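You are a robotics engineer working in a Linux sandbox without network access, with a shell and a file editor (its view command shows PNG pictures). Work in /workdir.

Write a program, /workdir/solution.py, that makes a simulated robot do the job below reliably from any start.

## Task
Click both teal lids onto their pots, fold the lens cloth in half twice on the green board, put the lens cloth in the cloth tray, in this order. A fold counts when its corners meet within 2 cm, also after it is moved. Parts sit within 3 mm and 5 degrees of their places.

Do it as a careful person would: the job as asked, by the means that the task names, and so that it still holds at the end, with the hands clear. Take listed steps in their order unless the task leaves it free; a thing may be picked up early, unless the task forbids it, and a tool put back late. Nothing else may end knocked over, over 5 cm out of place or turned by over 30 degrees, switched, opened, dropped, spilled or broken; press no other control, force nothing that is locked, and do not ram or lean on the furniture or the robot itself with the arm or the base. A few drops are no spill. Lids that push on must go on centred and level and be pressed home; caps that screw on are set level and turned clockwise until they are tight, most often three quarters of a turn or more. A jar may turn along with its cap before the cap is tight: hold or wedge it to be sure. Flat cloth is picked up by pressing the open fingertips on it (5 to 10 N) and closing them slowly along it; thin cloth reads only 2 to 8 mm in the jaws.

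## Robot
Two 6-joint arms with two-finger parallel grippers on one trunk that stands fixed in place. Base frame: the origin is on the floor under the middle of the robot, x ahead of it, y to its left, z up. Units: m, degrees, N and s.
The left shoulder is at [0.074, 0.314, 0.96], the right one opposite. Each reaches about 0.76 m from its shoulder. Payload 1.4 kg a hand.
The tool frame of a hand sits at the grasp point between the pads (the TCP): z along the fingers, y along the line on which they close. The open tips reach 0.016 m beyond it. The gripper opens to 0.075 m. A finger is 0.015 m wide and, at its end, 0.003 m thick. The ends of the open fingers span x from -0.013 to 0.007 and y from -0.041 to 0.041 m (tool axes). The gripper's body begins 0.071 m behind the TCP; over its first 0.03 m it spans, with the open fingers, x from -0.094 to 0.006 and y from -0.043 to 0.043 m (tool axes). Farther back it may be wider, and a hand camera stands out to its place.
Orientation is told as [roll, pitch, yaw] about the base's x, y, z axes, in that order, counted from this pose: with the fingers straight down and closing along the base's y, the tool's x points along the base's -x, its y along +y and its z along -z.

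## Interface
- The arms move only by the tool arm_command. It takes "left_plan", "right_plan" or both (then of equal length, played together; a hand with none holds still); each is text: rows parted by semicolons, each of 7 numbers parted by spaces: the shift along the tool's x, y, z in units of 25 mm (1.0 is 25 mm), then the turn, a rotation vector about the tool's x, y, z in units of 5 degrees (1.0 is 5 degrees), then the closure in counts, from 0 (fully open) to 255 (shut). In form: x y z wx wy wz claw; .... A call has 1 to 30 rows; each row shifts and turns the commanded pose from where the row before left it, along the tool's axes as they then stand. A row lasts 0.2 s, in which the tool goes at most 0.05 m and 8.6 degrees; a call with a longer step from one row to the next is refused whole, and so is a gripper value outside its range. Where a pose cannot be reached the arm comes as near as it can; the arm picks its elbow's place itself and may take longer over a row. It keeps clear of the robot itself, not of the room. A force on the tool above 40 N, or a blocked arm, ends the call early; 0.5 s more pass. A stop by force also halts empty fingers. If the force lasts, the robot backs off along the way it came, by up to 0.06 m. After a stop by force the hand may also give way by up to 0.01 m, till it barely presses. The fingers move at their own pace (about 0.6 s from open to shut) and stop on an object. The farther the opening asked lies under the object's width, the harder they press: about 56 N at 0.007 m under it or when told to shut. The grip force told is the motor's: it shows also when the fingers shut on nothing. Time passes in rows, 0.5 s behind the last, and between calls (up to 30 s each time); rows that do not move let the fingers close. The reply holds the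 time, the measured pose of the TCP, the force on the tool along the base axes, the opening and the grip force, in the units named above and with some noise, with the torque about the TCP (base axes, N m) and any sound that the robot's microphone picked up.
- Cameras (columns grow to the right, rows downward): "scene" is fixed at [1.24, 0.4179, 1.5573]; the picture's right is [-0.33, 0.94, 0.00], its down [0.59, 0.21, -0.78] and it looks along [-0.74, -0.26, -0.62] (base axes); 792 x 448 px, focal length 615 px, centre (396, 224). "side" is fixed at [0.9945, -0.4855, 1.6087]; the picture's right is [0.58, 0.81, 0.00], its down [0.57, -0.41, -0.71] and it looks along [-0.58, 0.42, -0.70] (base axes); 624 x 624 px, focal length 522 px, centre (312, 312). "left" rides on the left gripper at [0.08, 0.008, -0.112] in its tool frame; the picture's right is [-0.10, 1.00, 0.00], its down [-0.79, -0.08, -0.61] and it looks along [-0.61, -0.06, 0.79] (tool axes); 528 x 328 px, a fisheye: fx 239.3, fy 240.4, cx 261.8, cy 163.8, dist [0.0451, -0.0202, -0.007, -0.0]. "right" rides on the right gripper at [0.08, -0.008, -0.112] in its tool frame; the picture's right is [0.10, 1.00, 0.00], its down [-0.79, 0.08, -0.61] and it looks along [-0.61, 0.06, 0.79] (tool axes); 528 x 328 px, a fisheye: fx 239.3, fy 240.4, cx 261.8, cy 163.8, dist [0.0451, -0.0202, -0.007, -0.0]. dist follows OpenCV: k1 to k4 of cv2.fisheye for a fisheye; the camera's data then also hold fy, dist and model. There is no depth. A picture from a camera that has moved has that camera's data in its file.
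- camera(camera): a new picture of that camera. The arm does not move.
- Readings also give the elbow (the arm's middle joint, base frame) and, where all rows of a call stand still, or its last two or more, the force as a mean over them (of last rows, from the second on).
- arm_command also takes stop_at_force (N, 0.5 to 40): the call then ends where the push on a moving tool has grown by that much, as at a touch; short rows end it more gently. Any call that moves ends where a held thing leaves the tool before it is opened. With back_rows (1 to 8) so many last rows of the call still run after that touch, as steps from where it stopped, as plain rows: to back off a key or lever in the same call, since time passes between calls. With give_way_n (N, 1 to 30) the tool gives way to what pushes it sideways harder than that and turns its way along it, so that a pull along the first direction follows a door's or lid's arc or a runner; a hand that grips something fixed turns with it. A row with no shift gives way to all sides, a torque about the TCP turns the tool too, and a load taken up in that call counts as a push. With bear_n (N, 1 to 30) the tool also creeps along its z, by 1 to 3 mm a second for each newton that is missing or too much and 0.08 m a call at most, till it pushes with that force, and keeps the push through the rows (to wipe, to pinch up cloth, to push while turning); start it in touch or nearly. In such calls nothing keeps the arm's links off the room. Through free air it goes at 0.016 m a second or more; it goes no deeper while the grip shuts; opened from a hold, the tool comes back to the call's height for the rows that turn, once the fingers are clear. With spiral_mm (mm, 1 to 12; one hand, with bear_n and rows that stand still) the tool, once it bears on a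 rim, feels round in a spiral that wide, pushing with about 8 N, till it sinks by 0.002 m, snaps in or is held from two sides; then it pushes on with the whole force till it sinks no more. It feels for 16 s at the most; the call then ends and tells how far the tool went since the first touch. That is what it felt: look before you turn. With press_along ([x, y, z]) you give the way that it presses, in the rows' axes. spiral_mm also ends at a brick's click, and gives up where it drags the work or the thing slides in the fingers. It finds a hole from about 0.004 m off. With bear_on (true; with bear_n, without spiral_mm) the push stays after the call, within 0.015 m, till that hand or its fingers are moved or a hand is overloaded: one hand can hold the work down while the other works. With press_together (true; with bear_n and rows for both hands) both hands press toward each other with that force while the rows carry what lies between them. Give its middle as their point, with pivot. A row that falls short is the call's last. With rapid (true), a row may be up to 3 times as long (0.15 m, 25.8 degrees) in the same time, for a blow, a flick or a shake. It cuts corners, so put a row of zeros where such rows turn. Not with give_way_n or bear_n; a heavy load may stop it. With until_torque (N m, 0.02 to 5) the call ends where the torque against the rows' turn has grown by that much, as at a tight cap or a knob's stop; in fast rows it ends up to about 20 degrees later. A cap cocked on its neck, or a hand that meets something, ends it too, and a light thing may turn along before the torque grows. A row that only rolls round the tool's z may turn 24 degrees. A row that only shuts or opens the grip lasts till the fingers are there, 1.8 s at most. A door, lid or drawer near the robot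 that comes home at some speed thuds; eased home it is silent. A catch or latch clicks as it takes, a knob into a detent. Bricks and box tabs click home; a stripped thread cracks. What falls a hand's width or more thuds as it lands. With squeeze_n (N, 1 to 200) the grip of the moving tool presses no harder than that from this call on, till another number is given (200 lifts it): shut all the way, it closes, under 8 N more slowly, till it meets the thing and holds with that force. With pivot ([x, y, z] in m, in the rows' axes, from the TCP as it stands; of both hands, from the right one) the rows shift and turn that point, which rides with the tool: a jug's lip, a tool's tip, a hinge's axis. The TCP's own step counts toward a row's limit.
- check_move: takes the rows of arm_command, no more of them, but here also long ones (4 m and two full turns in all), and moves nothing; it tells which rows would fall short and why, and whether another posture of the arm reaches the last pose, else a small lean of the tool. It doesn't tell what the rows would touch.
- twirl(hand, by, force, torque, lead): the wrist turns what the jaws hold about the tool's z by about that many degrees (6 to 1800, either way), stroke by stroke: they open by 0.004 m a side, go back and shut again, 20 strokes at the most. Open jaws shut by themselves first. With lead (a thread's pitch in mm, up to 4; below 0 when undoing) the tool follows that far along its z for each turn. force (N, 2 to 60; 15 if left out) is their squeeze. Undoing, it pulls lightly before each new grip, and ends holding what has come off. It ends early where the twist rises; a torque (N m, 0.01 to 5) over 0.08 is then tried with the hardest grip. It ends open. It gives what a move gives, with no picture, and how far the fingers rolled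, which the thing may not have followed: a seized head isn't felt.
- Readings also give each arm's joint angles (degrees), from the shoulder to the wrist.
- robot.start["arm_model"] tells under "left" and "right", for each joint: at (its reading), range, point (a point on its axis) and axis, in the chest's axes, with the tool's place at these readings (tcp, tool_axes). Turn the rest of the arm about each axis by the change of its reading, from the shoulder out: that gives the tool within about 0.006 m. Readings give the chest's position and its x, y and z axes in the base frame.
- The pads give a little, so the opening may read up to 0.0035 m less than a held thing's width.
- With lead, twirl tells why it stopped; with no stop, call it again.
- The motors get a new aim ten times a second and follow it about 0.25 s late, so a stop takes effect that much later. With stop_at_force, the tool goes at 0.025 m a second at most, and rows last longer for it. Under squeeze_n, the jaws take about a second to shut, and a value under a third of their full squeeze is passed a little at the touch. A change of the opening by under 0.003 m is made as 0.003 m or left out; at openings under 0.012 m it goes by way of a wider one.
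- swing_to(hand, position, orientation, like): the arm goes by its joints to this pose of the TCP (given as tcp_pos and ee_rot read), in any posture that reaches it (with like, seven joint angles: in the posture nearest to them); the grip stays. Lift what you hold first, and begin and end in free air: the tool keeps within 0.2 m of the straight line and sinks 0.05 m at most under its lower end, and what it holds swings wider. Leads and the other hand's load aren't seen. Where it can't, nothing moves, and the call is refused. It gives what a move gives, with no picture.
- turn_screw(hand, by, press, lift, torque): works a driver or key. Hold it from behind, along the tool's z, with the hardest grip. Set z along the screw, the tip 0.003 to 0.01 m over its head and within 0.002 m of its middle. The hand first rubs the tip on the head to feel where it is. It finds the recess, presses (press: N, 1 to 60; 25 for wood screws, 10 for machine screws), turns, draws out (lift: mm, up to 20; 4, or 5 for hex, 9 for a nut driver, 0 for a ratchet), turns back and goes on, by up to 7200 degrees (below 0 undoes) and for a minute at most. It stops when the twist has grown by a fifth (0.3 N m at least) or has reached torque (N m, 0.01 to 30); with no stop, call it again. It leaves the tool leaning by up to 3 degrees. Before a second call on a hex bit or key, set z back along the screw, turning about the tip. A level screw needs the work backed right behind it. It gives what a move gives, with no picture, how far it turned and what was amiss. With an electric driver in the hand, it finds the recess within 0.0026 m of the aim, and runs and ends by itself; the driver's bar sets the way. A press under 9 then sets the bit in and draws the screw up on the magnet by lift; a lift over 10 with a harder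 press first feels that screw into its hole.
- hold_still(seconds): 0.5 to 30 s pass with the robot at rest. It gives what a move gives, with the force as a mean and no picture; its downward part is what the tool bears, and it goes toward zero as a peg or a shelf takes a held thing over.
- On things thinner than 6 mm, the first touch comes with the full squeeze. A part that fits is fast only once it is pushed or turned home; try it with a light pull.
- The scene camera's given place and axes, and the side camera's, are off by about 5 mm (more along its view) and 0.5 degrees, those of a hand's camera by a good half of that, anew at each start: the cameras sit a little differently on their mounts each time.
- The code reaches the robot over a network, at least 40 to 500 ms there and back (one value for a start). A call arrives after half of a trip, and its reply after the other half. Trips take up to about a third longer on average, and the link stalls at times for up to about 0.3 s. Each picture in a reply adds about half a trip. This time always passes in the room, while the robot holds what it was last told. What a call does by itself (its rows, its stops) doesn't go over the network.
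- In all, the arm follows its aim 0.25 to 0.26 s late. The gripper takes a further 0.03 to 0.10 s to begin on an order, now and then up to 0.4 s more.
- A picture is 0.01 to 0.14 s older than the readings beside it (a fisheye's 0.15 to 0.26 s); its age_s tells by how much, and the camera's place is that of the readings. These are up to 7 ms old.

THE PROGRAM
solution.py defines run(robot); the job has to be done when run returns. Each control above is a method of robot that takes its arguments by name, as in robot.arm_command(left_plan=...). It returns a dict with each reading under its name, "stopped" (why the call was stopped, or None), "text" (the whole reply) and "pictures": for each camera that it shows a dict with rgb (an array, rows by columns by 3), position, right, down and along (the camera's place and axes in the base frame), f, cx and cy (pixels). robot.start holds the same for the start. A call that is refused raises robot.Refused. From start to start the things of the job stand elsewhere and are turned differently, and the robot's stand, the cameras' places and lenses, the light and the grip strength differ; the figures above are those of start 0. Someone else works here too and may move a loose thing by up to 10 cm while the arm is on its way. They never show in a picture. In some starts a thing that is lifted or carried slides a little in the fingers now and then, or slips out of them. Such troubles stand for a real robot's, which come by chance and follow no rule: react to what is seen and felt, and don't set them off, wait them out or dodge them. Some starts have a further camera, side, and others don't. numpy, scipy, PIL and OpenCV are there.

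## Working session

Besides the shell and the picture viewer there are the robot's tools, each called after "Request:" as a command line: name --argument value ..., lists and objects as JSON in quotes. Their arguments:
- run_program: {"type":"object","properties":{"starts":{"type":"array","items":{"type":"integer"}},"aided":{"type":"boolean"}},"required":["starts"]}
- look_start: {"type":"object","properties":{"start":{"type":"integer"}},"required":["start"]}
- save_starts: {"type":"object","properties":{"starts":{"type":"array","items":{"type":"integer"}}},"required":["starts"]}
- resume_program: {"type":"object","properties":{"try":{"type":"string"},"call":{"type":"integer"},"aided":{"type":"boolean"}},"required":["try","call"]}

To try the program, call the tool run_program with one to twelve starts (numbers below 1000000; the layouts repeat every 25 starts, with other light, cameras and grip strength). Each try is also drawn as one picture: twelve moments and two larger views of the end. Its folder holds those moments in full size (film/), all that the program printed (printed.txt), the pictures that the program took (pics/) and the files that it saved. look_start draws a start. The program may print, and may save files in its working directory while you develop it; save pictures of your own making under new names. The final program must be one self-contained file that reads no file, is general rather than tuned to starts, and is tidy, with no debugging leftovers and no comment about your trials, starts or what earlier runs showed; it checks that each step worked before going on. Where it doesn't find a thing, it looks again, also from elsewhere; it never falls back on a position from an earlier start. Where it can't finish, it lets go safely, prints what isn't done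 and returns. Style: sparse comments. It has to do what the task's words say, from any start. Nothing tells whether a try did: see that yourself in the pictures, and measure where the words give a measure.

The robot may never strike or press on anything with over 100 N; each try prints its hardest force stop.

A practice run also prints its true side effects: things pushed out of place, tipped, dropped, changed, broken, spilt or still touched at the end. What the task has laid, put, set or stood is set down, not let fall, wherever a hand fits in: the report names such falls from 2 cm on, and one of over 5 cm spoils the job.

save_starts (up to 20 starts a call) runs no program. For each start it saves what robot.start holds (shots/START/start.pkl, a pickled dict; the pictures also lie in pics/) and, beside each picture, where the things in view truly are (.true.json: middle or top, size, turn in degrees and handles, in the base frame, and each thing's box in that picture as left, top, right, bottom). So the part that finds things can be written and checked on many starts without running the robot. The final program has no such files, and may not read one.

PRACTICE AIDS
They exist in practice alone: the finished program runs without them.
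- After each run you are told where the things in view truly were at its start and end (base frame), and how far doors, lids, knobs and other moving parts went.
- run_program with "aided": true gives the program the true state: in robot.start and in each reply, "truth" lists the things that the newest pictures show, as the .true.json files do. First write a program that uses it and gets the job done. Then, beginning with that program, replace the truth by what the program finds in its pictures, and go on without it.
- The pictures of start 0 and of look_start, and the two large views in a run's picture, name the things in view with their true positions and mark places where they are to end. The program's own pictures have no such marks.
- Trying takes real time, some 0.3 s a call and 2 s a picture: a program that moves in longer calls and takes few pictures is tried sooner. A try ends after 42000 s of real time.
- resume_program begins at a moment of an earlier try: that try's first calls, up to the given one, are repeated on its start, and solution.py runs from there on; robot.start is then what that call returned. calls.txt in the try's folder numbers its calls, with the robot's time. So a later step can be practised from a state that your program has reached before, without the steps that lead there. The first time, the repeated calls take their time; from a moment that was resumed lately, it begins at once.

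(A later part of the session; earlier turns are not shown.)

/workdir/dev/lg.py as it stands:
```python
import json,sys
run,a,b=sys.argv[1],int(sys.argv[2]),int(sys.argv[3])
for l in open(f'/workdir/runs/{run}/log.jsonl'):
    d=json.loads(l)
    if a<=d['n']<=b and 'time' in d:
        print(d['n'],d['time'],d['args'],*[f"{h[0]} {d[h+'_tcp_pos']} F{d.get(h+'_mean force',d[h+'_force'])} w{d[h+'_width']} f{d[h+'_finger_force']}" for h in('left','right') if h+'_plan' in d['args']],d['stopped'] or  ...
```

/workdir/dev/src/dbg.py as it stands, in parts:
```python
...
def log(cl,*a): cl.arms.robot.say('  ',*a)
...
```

View /workdir/dev/s1.png

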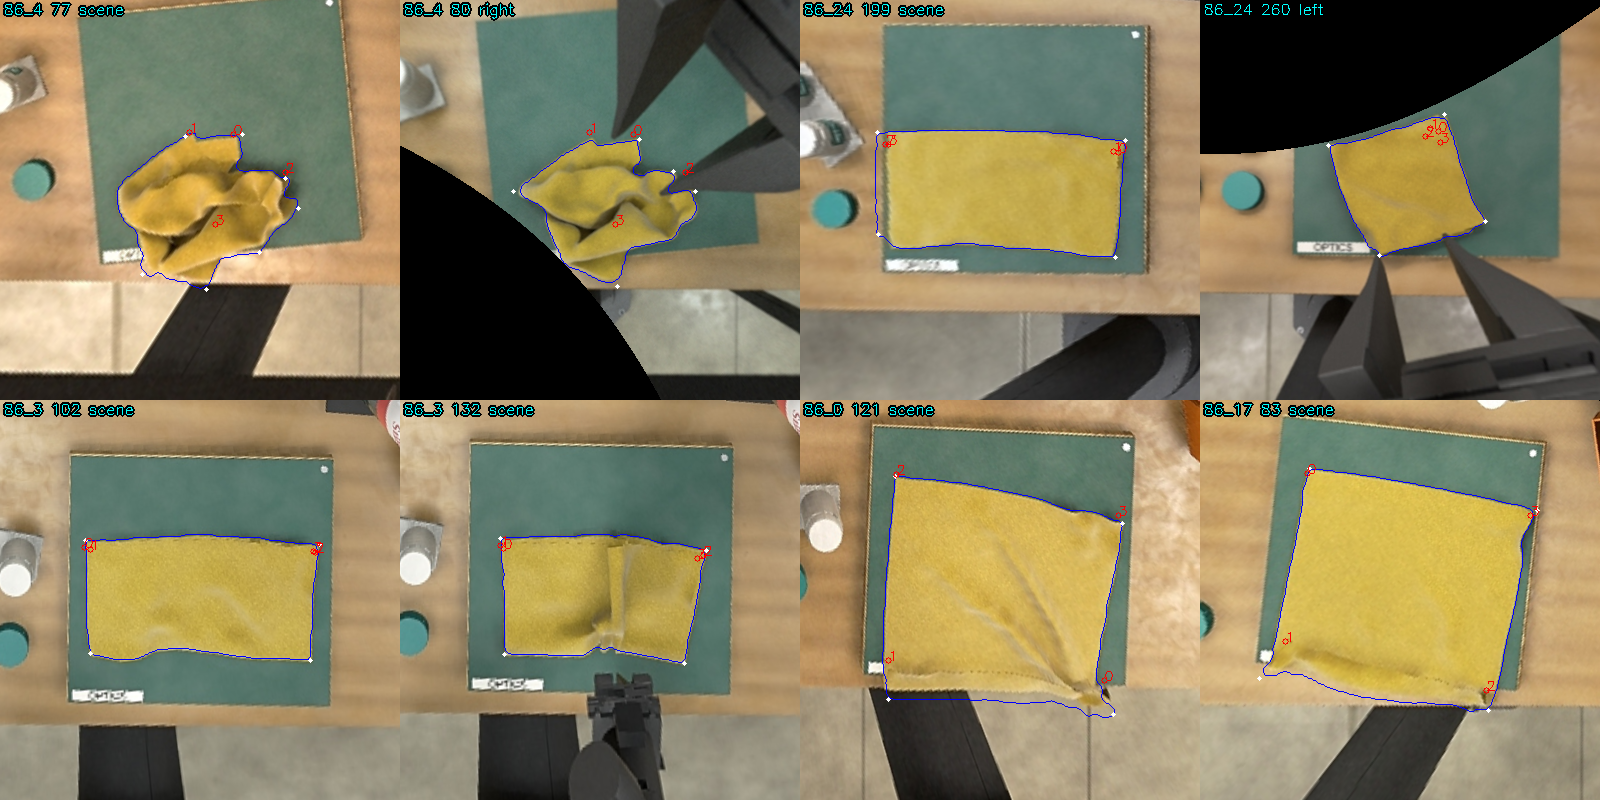

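```bash
cd /workdir/dev; grep -nE '^\s*def |"""' src/f_old.py src/f_old2.py src/e_q_old.py src/e_q.py src/e_p0.py | cut -c1-190; ls ../runs | sed 's/_start.*//' | uniq -c | awk '{printf "%s:%s ",$2,$1}'; ls ../runs/080_start4
```

```text
src/f_old.py:5:def leaning(hand, p, yaw):
src/f_old.py:6:    """Pose with the fingertips at p and that yaw, leaning outward no more than reach asks."""
src/f_old.py:13:def touching(p, R):
src/f_old.py:14:    """Pose in which the lowest edge of the fingers' ends lies at p."""
src/f_old.py:18:def pinch_aim(hand, p, ridge, turn=0.0):
src/f_old.py:19:    """Axes in reach with level jaws, which pinch up a ridge as near that bearing as can be and can then turn."""
src/f_old.py:32:    """The cloth is not held or does not lie as meant; another try may do better."""
src/f_old.py:36:    """Pinches, carries and lays the cloth. A hand's pull is the bearing along which the cloth leaves it."""
src/f_old.py:40:    def __init__(self, arms, board):
src/f_old.py:44:    def see(self):
src/f_old.py:48:    def spot(self, x, y, height):
src/f_old.py:51:    def holds(self, hand):
src/f_old.py:54:    def pinch(self, targets, width=0.04, force=7):
src/f_old.py:55:        """targets hold for each hand the place, the ridge's bearing, and the pull now and later."""
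src/f_old.py:64:        def above(rise):
src/f_old.py:84:    def check(self):
src/f_old.py:88:    def carry(self, paths, step=0.03, rest=0):
src/f_old.py:89:        """paths hold for each hand a list of the fingertips' places and pulls."""
src/f_old.py:94:    def carry_taut(self, path, span, **options):
src/f_old.py:95:        """Both hands keep span apart; path lists their middle and the bearing from the right to the left one."""
src/f_old.py:99:    def let_go(self, *hands):
src/f_old.py:108:    def pinch_edge(self, shape):
src/f_old.py:109:        """The right hand takes an edge a little way from a corner, so that the cloth will hang askew."""
src/f_old.py:118:    def trail(self):
src/f_old.py:119:        """Hang the cloth from the right hand and draw it over the board; returns the corner that trails."""
src/f_old.py:139:    def lay(self, span, length, end):
src/f_old.py:140:        """Lift the cloth taut between the hands and trail it toward the robot, so that they end at that depth."""
src/f_old.py:151:    def span(self):
src/f_old.py:154:    def spread(self):
src/f_old.py:171:    def halve(self):
src/f_old2.py:5:def leaning(hand, p, yaw, tilt=0.0):
src/f_old2.py:6:    """Pose with the fingertips at p and about that yaw and tilt, leaning outward no more than reach asks."""
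src/f_old2.py:13:def touching(p, R):
src/f_old2.py:14:    """Pose in which the lowest edge of the fingers' ends lies at p."""
src/f_old2.py:18:def level_grip(hand, xy, ridges, turn=0.0, least_tilt=0.0):
src/f_old2.py:19:    """Place, yaw and tilt for level jaws that pinch up a ridge along one of these bearings and can then turn."""
src/f_old2.py:32:    """The cloth is not held or does not lie as meant; another try may do better."""
src/f_old2.py:36:    """Pinches, carries and lays the cloth. A hand's pull is the bearing along which the cloth leaves it."""
src/f_old2.py:38:    def __init__(self, arms, board):
src/f_old2.py:43:    def see(self):
src/f_old2.py:47:    def see_closely(self, hand="left"):
src/f_old2.py:54:    def was_moved(self):
src/f_old2.py:58:    def spot(self, x, y, height):
src/f_old2.py:61:    def holds(self, hand):
src/f_old2.py:64:    def check(self, stopped=None):
src/f_old2.py:68:    def pinch(self, grips, pulls, width=0.04, force=7, keep_tilt=False):
src/f_old2.py:69:        """grips hold for each hand the place, yaw and tilt of its jaws."""
src/f_old2.py:72:        def above(rise):
src/f_old2.py:94:    def pull(self, hand):
src/f_old2.py:97:    def pose(self, hand, p, pull):
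src/f_old2.py:101:    def carry(self, paths, step=0.03, rest=0):
src/f_old2.py:102:        """paths hold for each hand a list of the fingertips' places and pulls."""
src/f_old2.py:106:    def taut(self, path, span):
src/f_old2.py:107:        """Paths that keep both hands span apart; path lists their middle and the bearing from right to left."""
src/f_old2.py:111:    def let_go(self, *hands, back=(0, 0), width=0.03):
src/f_old2.py:112:        """Open, draw the fingers back and up out of the cloth, and park."""
src/f_old2.py:121:    def line(self):
src/f_old2.py:122:        """The hands' middle, the bearing from the right to the left one, and their distance."""
src/f_old2.py:126:    def lay(self, length, end, stretch=0.008, side=0.0):
src/f_old2.py:127:        """Lift the cloth taut between the hands and trail it toward the robot, so that they end at that depth."""
src/f_old2.py:139:    def pinch_corner(self, hand, tip, pull, later):
src/f_old2.py:140:        """A ridge along one of its edges leaves a corner smooth."""
src/f_old2.py:144:    def pinch_edge(self, shape):
src/f_old2.py:145:        """The right hand takes an edge a little way from a corner, so that the cloth will hang askew."""
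src/f_old2.py:155:    def trail(self):
src/f_old2.py:156:        """Hang the cloth from the right hand and draw it over the board; returns the corner that trails."""
src/f_old2.py:175:    def spread(self):
src/f_old2.py:192:    def far_corners(self, shape):
src/f_old2.py:193:        """The far left and far right corners."""
src/f_old2.py:197:    def halve(self):
src/f_old2.py:198:        """Hang the flat cloth from the middles of its sides and lay it down doubled."""
src/f_old2.py:213:    def quarter(self, box):
src/f_old2.py:214:        """Hang the doubled cloth from the middles of its long edges and lay it down toward the left."""
src/f_old2.py:224:        def along(path):
src/e_q_old.py:1:def true_box(cl):
src/e_q_old.py:4:def edge_near(cl,h,point,out,reach=.04):
src/e_q_old.py:8:def scoop(cl,T,force=12,pre=.005,gain=.8,pics=True,gap=.012,last=.014,steps=3):
src/e_q_old.py:9:    """T: hand -> (edge point, outward bearing, inner, yaw, tilt)"""
src/e_q_old.py:31:def vee(cl,pts,span,yaws,tilt=38,**k):
src/e_q_old.py:32:    """pts: (middle, bearing from right to left)"""
src/e_q_old.py:37:def mline(P): return (P['left']+P['right'])/2,bearing(P['left']-P['right'])%360,norm(P['left']-P['right'])
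src/e_q_old.py:38:def orbit(cl,inner=.024,linner=.022,turn=-90,end=-.13,pull=.002,off=0):
src/e_q_old.py:46:def ends(cl,inner=.024,linner=.022,near=.016):
src/e_q_old.py:50:def direct(cl,pull=.002,near=.016,high=.125,land=.016,**k):
src/e_q_old.py:55:def slay(cl,pull=.002,near=.02,**k):
src/e_q_old.py:62:def seen_box(cl):
src/e_q_old.py:64:def rehang(cl,h='right',side=1,go=1,end=.1,inner=.034,tilt=15,H=.18,x=-.05,shake=0,opening=.03,roll=0,pics=1):
src/e_q_old.py:74:def ridge(cl,h,xy,yaw,tilt,width=.045,force=10):
src/e_q_old.py:81:def mid2(cl,turn=-90,twist=0,off=0,inner=.036,inset=.008,pull=.006,H=.18,lw=.045):
src/e_q_old.py:85:    def V(pts,**k):
src/e_q_old.py:94:def rl(h,p,yaw,roll,tilt):
src/e_q_old.py:97:def flip3(cl,h='right',end=1,x=.035,high=.12,tilt=15,land=.03,roll=45,inner=.036,low=.014,sweep=(.02,-.045)):
src/e_q_old.py:104:def slay1(cl,h='right',x=.02,tilt=15,inner=.036,land=.032):
src/e_q_old.py:112:def faces(cl,b,roll=56,w=.024,x=0,path=((.005,.001),(.009,.008),(.011,.016),(.022,.018)),pics=True):
src/e_q_old.py:116:    def say(t,g): print(f'[{arms.robot.n}]',t,'off',mm(arms.pose(h)[0]-g[0]),'w',arms.width(h),end=' | '); pics and snap(arms,h)
src/e_q_old.py:123:def flip(cl,b,P,roll=56,end_roll=-45,x=0,land=.018,low=.014,high=.135,stops=(2,4,6,8)):
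src/e_q_old.py:129:def hard(cl,forces=(20,32),tilt=20):
src/e_q_old.py:135:def rolled(p,yaw,tilt,roll,axis=None):
src/e_q_old.py:137:def ask(cl,G,w=.04):
src/e_q_old.py:145:def scan(cl):
src/e_q_old.py:156:def shut(arms,hands,force=7):
src/e_q_old.py:162:def under(cl,b,drag=.012,inset=.004,tilt=25,w=.04,off=0,pics=True):
src/e_q_old.py:172:def centre(cl,b,inset=.005,tilt=38,w=.04,off=0,yaw=0,pics=True):
src/e_q_old.py:177:def saddle(cl,b,P,end=.13,H=.18,pull=.004,tilts=(38,25),low=.01):
src/e_q_old.py:179:    def V(pts,**k): return arms.move({h:[touching(at(P[h],BOARD_Z)+y*Y+z*UP+s*X*pull/2,R[h]) for y,z in pts] for h,s in(('left',-1),('right',1))},**{'step':.03,**k})
src/e_q_old.py:183:def scan(cl):
src/e_q_old.py:185:    def ok(l,r,d):
src/e_q_old.py:197:def scan(cl):
src/e_q_old.py:199:    def ok(l,r,d):
src/e_q.py:1:def true_box(cl):
src/e_q.py:4:def edge_near(cl,h,point,out,reach=.04):
src/e_q.py:8:def seen_box(cl):
src/e_q.py:10:def ask(cl,G,w=.04):
src/e_q.py:18:def shut(arms,hands,force=7):
src/e_q.py:24:def saddle(cl,b,P,end=.13,H=.18,pull=.004,tilts=(38,22),low=.01):
src/e_q.py:26:    def V(pts,**k): return arms.move({h:[touching(at(P[h],BOARD_Z)+y*Y+z*UP+s*X*pull/2,R[h]) for y,z in pts] for h,s in(('left',-1),('right',1))},**{'step':.03,**k})
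src/e_q.py:31:def toe(arms,h):
src/e_q.py:33:def edge_from(cl,h,out,pics=True):
src/e_q.py:37:def land(cl,h,p,R,force=3):
src/e_q.py:40:def rise(cl,h,r=.009):
src/e_q.py:42:def under(cl,b,strip=.007,inset=.003,tilt=22,w=.04,off=0):
src/e_q.py:53:def centre(cl,b,inset=.004,tilt=38,w=.04,off=0,yaw=0):
src/e_q.py:59:def corners(cl,t,b=None):
src/e_q.py:61:def tent(cl,b,P,end=(.03,.1),H=.2,tilt=22,turn=0,way=90,low=.012,run=.26,pics=1):
src/e_q.py:67:def edge_line(cl,h,out,pics=True,drop=0):
src/e_q.py:72:def stair(cl,b,drag=.01,x=-.02,tilt=22,w=.06):
src/e_q.py:79:def strip(cl,b,inset=.0035,tilt=22,w=.04,off=0):
src/e_q.py:86:def at_crease(cl,b,h='right',inset=.004,tilt=10,w=.045,off=0,force=8):
src/e_q.py:91:def tent_c(cl,b,P,h='right',end=(-.1,.1),H=.2,tilt=10,pitch=0,low=.012,run=.26,back=0):
src/e_q.py:97:def diamond(cl,b,P,h='right',end=(-.05,.13),H=.245,tilt=30,pitch=45,low=.012,run=.31,pull=0,shake=0,pics=1):
src/e_q.py:105:def prime(cl,b,P,h='right',tilt=10,up=.04,w=.03):
src/e_q.py:109:def on_ridge(cl,b,P,h='right',tilt=22,inset=.012,w=.055,force=0,high=.006,twist=0):
src/e_q.py:115:def crease(cl,b,h='right',inset=.005,tilt=3,w=.045,off=0,force=8):
src/e_q.py:128:def straddle(cl,b,P,h='right',tilt=10,inset=.06,w=.04,stages=((.021,.015),(.011,0))):
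src/e_q.py:134:def lay2(cl,b,P,h='right',end=(-.01,.1),H=.19,tilt=10,run=.25,low=.012,roll=0,back=.03,w=.018,pics=1):
src/e_q.py:140:def scoop(cl,T,force=12,pre=.005,gain=.8,pics=True,gap=.012,last=.014,steps=3):
src/e_q.py:141:    """T: hand -> (edge point, outward bearing, inner, yaw, tilt)"""
src/e_q.py:163:def true_tray(cl):
src/e_q.py:165:def to_tray(cl,b,P,tray,h='left',H=.19,tilt=15,run=.25,low=.012,roll=32,w=.014,end=.06,dx=0):
src/e_p0.py:1:def bite(cl,targets,width=.045,force=12,rows=5,shift=0):
src/e_p0.py:2:    """targets: hand -> (middle of jaws, yaw, tilt, outward bearing)"""
src/e_p0.py:15:def gap(cl):
src/e_p0.py:17:def rigid(cl,P,Rs,path,**k):
src/e_p0.py:20:def trial(cl,h,edge,yaw,tilt,out,width,inner,force=12,pre=0,shift=0,steps=4,pics=True,lift=.06,roll=0):
src/e_p0.py:37:def flip(cl,h,P,R,goal,roll,high,tilt_end=None,n=8,low=.012,pic=True):
src/e_p0.py:48:def rel(cl):
src/e_p0.py:50:def lean(h,p,yaw,roll=0,way=90,least=0):
src/e_p0.py:51:    """fingertips at p; rolled so that the fingers point against the bearing way"""
src/e_p0.py:55:def corners(cl): return np.array(cloth_truth(cl.arms.robot)['own_corners'])[:,:2]
src/e_p0.py:56:def lean2(hand,p,yaw,way,roll):
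src/e_p0.py:57:    """like leaning, then rolled so that the fingers point against the bearing way"""
src/e_p0.py:61:def fold1(cl,roll=40,inset=.025,width=.05):
src/e_p0.py:66:    def G(pts): return {h:[lean2(h,p+s*at(toward(w),0)*span/2,w+90+90*s+cl.twist[h],yaw+90,r) for p,w,r in pts] for h,s in(('left',1),('right',-1))}
src/e_p0.py:71:def fold2(cl,off=.027,inner=.038,width=.052):
src/e_p0.py:80:def pairs(cl):
src/e_p0.py:86:def fold1b(cl,roll=40,inset=.015,width=.045,extra=.008,shake=0,H=.17,bias=0,run=1.3,force=7):
src/e_p0.py:94:    def G(pts): return {h:[lean2(h,p+s*at(toward(w),0)*span/2,w+90+90*s+cl.twist[h],yaw+90,r) for p,w,r in pts] for h,s in(('left',1),('right',-1))}
src/e_p0.py:101:def unfold(cl):
003:1 004:3 005:3 006:1 007:1 008:4 009:1 010:1 011:1 012:1 013:1 014:3 015:2 016:1 017:1 018:1 019:1 020:1 021:1 022:4 023:3 024:1 025:1 026:1 027:1 028:1 029:1 030:1 031:1 032:1 033:1 034:1 035:1 036:1 037:1 038:1 039:1 040:4 041:4 042:1 043:1 044:1 045:1 046:1 047:1 048:1 049:1 050:1 051:1 052:1 053:1 054:1 055:1 056:1 057:1 058:1 059:1 060:1 061:1 062:1 063:1 064:1 065:1 066:1 067:1 068:1 069:1 070:1 071:1 072:1 073:1 074:1 075:1 076:1 077:1 078:1 079:1 080:1 081:1 082:12 083:2 084:2 085:12 086:12 calls.txt
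film.png
log.jsonl
printed.txt
snaps.pkl
solution.py
```

```bash
cd /workdir/dev; W=.36 PX=300 python3 v.py crop 4 400 86_3:132,141 86_24:237,246,248,250,260,279,281,283,291 
```

```text
(no output)
```

View /workdir/dev/s1.png

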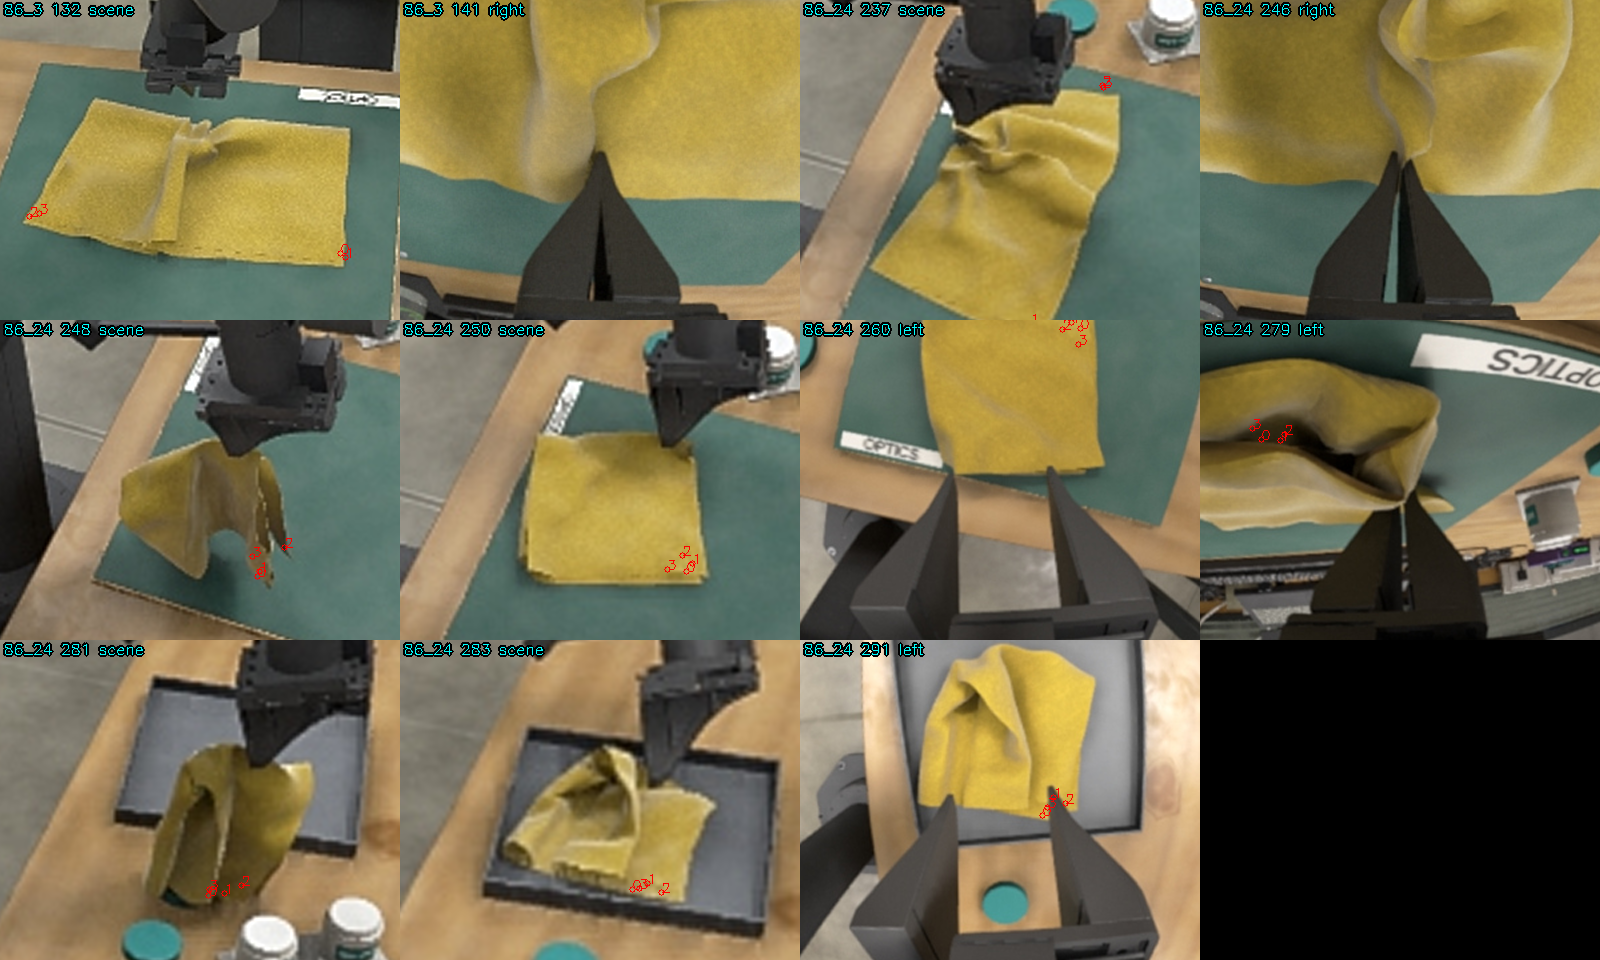

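```bash
cd /workdir/runs; for n in $(seq 50 81); do d=$(ls -d 0${n}_start*); echo "$n $(tail -1 $d/solution.py | sed 's/.*Cloth(arms,board); *//' | cut -c1-150)"; grep -iE 'gap|rel|corners' $d/printed.txt | tail -1 | cut -c1-150 | sed 's/^/      /'; done
```

```text
50 slay(cl)
      [30] t200 quarter GAP 230 rel [[49, 28], [-108, -105], [-32, 111], [91, -34]] open 0.29 top 50
51 orbit(cl,.036,.03)
      [35] t199 quarter GAP 171 rel [[-72, 81], [22, -4], [19, -20], [31, -55]] open 0.31 top 45
52 slay(cl,inner=.036,linner=.03,near=.024)
      [35] t201 quarter GAP 57 rel [[-33, 5], [-10, -1], [22, 5], [22, -7]] open 0.27 top 27
53 rehang(cl,side=1,go=-1,end=-.08); rehang(cl,side=-1,go=1,end=.09); seen_box(cl)
      [55] t266 quarter GAP 115 rel [[-60, 18], [40, -38], [43, 11], [-22, 8]] open 0.21 top 47
54 mid2(cl)
      [37] t207 quarter GAP 51 rel [[-17, 16], [-2, 28], [9, -22], [10, -22]] open 0.21 top 56
55 mid2(cl,turn=0,off=-.015)
      [37] t203 quarter GAP 314 rel [[-16, 155], [-14, 150], [9, -158], [20, -146]] open 0.49 top 17
56 flip3(cl)
      [29] t191 quarter GAP 40 rel [[5, 2], [-14, 9], [4, 0], [5, -10]] open 0.23 top 32
57 slay1(cl)
      [31] t199 quarter GAP 163 rel [[26, -13], [-101, 19], [29, -78], [47, 72]] open 0.24 top 36
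58 direct(cl,inner=.036,linner=.03,near=.02,land=.012,pull=.006)
      [34] t204 quarter GAP 188 rel [[31, -27], [-122, 65], [45, -22], [45, -16]] open 0.24 top 38
59 b=true_box(cl); flip(cl,b,faces(cl,b))
      [42] t198 quarter GAP 199 rel [[-5, 56], [-17, 25], [45, -134], [-22, 53]] open 0.32 top 40
60 hard(cl)
61 scan(cl)
62 b=true_box(cl); P={"right":under(cl,b)}; P["left"]=centre(cl,b); saddle(cl,b,P)
      [48] t210 quarter GAP 317 rel [[-10, 154], [-12, 158], [11, -158], [12, -154]] open 0.5 top 18
63 scan(cl)
64 scan(cl)
65 cl.halve(); print("resume",arms.robot.n); b=true_box(cl); P={"right":under(cl,b)}; P["left"]=centre(cl,b); saddle(cl,b,P)
66 cl.halve(); print("resume",arms.robot.n); b=true_box(cl); P={"right":under(cl,b)}; P["left"]=centre(cl,b); saddle(cl,b,P)
      [84] t214 quarter GAP 37 rel [[10, 12], [-8, 5], [8, 1], [-11, -18]] open 0.25 top 26
67 b=true_box(cl); P=under(cl,b); tent(cl,b,P)
      [43] t206 quarter GAP 317 rel [[-7, 152], [-14, 159], [9, -157], [10, -154]] open 0.5 top 18
68 b=true_box(cl); P=under(cl,b,strip=.014,inset=.006); tent(cl,b,P)
      [48] t205 quarter GAP 53 rel [[18, 25], [-18, 14], [11, -19], [-10, -20]] open 0.24 top 37
69 b=true_box(cl); stair(cl,b); P=strip(cl,b); tent(cl,b,P)
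      [72] t236 quarter GAP 241 rel [[30, 6], [-23, 118], [-20, -123], [15, 0]] open 0.27 top 49
70 b=true_box(cl); P=at_crease(cl,b); tent_c(cl,b,P)
      [44] t202 quarter GAP 49 rel [[21, 8], [4, -3], [2, -6], [-28, 2]] open 0.27 top 23
71 b=true_box(cl); P=at_crease(cl,b,tilt=25); diamond(cl,b,P,tilt=25)
      [42] t200 quarter GAP 317 rel [[-12, 157], [-12, 158], [11, -158], [12, -156]] open 0.5 top 18
72 b=true_box(cl); P=at_crease(cl,b,tilt=25,inset=.012); diamond(cl,b,P,tilt=25)
      [34] t193 quarter GAP 82 rel [[33, 16], [-42, -7], [-29, -20], [37, 12]] open 0.25 top 29
73 b=true_box(cl); P=at_crease(cl,b,tilt=10,inset=.004); diamond(cl,b,P,tilt=10,pitch=25,pull=.5)
      [41] t205 quarter GAP 52 rel [[-31, 5], [-1, -2], [11, -4], [21, 1]] open 0.22 top 28
74 b=true_box(cl); P=at_crease(cl,b,tilt=10,inset=.004); prime(cl,b,P); P=on_ridge(cl,b,P); tent(cl,b,P)
      [52] t219 quarter GAP 30 rel [[-3, 4], [-17, 1], [8, -12], [12, 9]] open 0.26 top 29
75 b=true_box(cl); P=at_crease(cl,b,tilt=10,inset=.004); prime(cl,b,P,up=.085,w=.014); P=on_ridge(cl,b,P,inset=.07,tilt=10,high=.008); tent(cl,b,P,end=(-
      [50] t220 quarter GAP 34 rel [[-2, 10], [-4, -14], [1, -14], [5, 18]] open 0.27 top 32
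76 b=true_box(cl); P=at_crease(cl,b,tilt=10,inset=.004); prime(cl,b,P,up=.06,w=.014); P=on_ridge(cl,b,P,inset=.07,tilt=10,high=.018,w=.04); tent(cl,b,P,e
      [53] t214 quarter GAP 314 rel [[-12, 156], [-10, 156], [13, -157], [9, -154]] open 0.49 top 18
77 b=true_box(cl); P=crease(cl,b); prime(cl,b,P,up=.06,w=.014,tilt=3); P=on_ridge(cl,b,P,inset=.07,tilt=10,high=.018,w=.04); tent(cl,b,P,end=(-.03,.1),H=
      [63] t220 quarter GAP 174 rel [[46, 6], [-99, 57], [-19, -85], [72, 23]] open 0.28 top 53
78 b=true_box(cl); P=toe(arms,"right"); P=on_ridge(cl,b,P,inset=.05,tilt=10,high=.013,w=.036); tent(cl,b,P,end=(-.01,.1),H=.19,tilt=10,run=.25)
      [24] t210 quarter GAP 45 rel [[-14, -11], [-3, -9], [5, -9], [10, 27]] open 0.27 top 30
79 b=true_box(cl); P=toe(arms,"right"); P=straddle(cl,b,P); lay2(cl,b,P)
      [22] t215 quarter GAP 37 rel [[-11, -9], [-3, -9], [3, -5], [10, 21]] open 0.27 top 35
80 b=true_box(cl); P=toe(arms,"right"); lay2(cl,b,P,end=(-.04,.03),roll=32,w=.012,tilt=15)
      [14] t216 quarter GAP 16 rel [[-8, -1], [-2, -3], [8, 3], [2, 2]] open 0.26 top 38
81 b=seen_box(cl); P=scoop(cl,{"left":(b.place((0,b.half[1]-.003)),b.yaw+90,.035,b.yaw,12)},force=10)["left"]; corners(cl,"held"); to_tray(cl,b,P,true_tr
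      [29] t256 tray GAP 14 rel [[-8, -1], [0, -3], [6, -2], [2, 5]] open 0.26 top 19
```

```bash
cd /workdir/dev; python3 lg.py 086_start24 264 279 | cut -c1-260
```

```text
264 470.3 {'left_plan': 23} l [0.4267, -0.0841, 0.8407] F[-1.7, 1.3, -0.3] w0.0467 f0.0  
265 471.6 {'seconds': 0.7}  
267 473.4 {'left_plan': 4} l [0.4386, -0.0775, 0.7984] F[-0.3, 2.2, -1.0] w0.0467 f0.1  
268 474.2 {'left_plan': 1} l [0.4408, -0.0805, 0.7957] F[-0.4, 0.6, -0.1] w0.0467 f0.0  
269 475.1 {'left_plan': 1} l [0.4407, -0.0807, 0.7928] F[-1.4, 3.2, -0.3] w0.0467 f0.0  
270 476.4 {'left_plan': 3} l [0.4414, -0.0812, 0.7821] F[-0.2, -0.8, 3.8] w0.0466 f0.0  
271 478.4 {'left_plan': 7} l [0.4399, -0.0792, 0.7806] F[-2.1, 4.2, 12.0] w0.0466 f0.1  
272 479.6 {'left_plan': 2, 'squeeze_n': 200} l [0.4413, -0.0871, 0.7815] F[-1.7, 1.0, 13.7] w0.0352 f0.0  
273 480.9 {'left_plan': 2, 'squeeze_n': 200} l [0.4429, -0.0918, 0.7816] F[-1.4, 2.0, 12.8] w0.0258 f3.2  
274 482.1 {'left_plan': 2, 'squeeze_n': 200} l [0.4441, -0.0924, 0.7829] F[0.1, -0.4, 12.9] w0.0154 f8.1  
275 487.9 {'left_plan': 2, 'squeeze_n': 200} l [0.4522, -0.1003, 0.7843] F[0.0, 1.3, 13.6] w0.007 f7.9  
276 488.8 {'left_plan': 1} l [0.4522, -0.1003, 0.7843] F[0.24, 0.79, 14.11] w0.007 f8.1  
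277 490.5 {'left_plan': 3} l [0.4592, -0.1092, 0.8184] F[-1.3, 1.5, 11.1] w0.002 f49.1  
278 491.8 {'seconds': 0.7}  
```

```bash
cd /workdir/dev; python3 - <<'E'
import json,glob,collections
C=collections.Counter()
for run in sorted(glob.glob('/workdir/runs/08[56]_start*')):
  for d in map(json.loads,open(f'{run}/log.jsonl')):
    for k in d:
        if k.split('_')[0] not in('left','right') and k not in('time','stopped','n','call','args','truth','chest position','chest axes') and 'allow a turn' not in k: C[k,str(d[k])[:50] if 'reach' not in k else '']+=1
    if run.endswith('086_start24') and d['n'] in(275,276,277): print({k:v for k,v in d.items() if k!='truth' and not k.startswith(('right','chest'))})
print(C.most_common(12))
E
sed -n 275,278p ../runs/086_start24/calls.txt | cut -c1-400
```

```text
{'stopped': None, 'time': 487.9, 'left_tcp_pos': [0.4522, -0.1003, 0.7843], 'left_ee_rot': [8.8, -35.5, 7.0], 'left_force': [0.0, 1.3, 13.6], 'left_moment': [0.04, -0.01, -0.01], 'left_width': 0.007, 'left_finger_force': 7.9, 'left_joint angles': [52.2, 82.4, 0.0, 16.5, 69.6, 124.8, 58.4], 'left_elbow': [0.2331, 0.0781, 0.9949], "left joints allow a turn about the tool's z of": [0.0, -50.0], 'n': 275, 'call': 'arm_command', 'args': {'left_plan': 2, 'squeeze_n': 200}}
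{'stopped': None, 'time': 488.8, 'left_tcp_pos': [0.4522, -0.1003, 0.7843], 'left_ee_rot': [8.8, -35.5, 7.0], 'left_force': [-0.1, 1.3, 14.3], 'left_mean force': [0.24, 0.79, 14.11], 'left_moment': [0.04, -0.02, -0.01], 'left_width': 0.007, 'left_finger_force': 8.1, 'left_joint angles': [52.2, 82.4, 0.0, 16.5, 69.6, 124.8, 58.4], 'left_elbow': [0.2329, 0.0771, 0.995], "left joints allow a turn about the tool's z of": [0.0, -50.0], 'n': 276, 'call': 'arm_command', 'args': {'left_plan': 1}}
{'stopped': None, 'time': 490.5, 'left_tcp_pos': [0.4592, -0.1092, 0.8184], 'left_ee_rot': [5.2, -38.6, 9.2], 'left_force': [-1.3, 1.5, 11.1], 'left_moment': [0.02, 0.01, -0.01], 'left_width': 0.002, 'left_finger_force': 49.1, 'left_joint angles': [52.5, 79.8, 0.0, 14.9, 70.0, 126.2, 58.5], 'left_elbow': [0.2301, 0.0781, 1.007], "left joints allow a turn about the tool's z of": [0.0, -50.0], 'n': 277, 'call': 'arm_command', 'args': {'left_plan': 3}}
[(('taken', ''), 1002), (('stops so far', '1, the hardest at 40 N'), 174), (('stops so far', '1'), 135), (('right hand out of reach, approached as far as the arm can', ''), 100), (('heard', 'snap'), 23), (('stopped in row 3 (right hand)', 'the held thing left the tool; the commanded pose i'), 12), (('left hand out of reach, approached as far as the arm can', ''), 12), (('stopped in row 4 (right hand)', 'the held thing left the tool; the commanded pose i'), 8), (('stopped in row 2 (right hand)', 'the held thing left the tool; the commanded pose i'), 8), (('stopped in row 3 (left hand)', 'the held thing left the tool; the commanded pose i'), 5), (('stopped in row 2 (left hand)', 'the held thing left the tool; the commanded pose i'), 2), (('the left forearm leant on something, up to 8 N', ''), 2)]
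275 487.9 s arm_command
276 488.8 s arm_command
277 490.5 s arm_command
278 491.8 s hold_still
```

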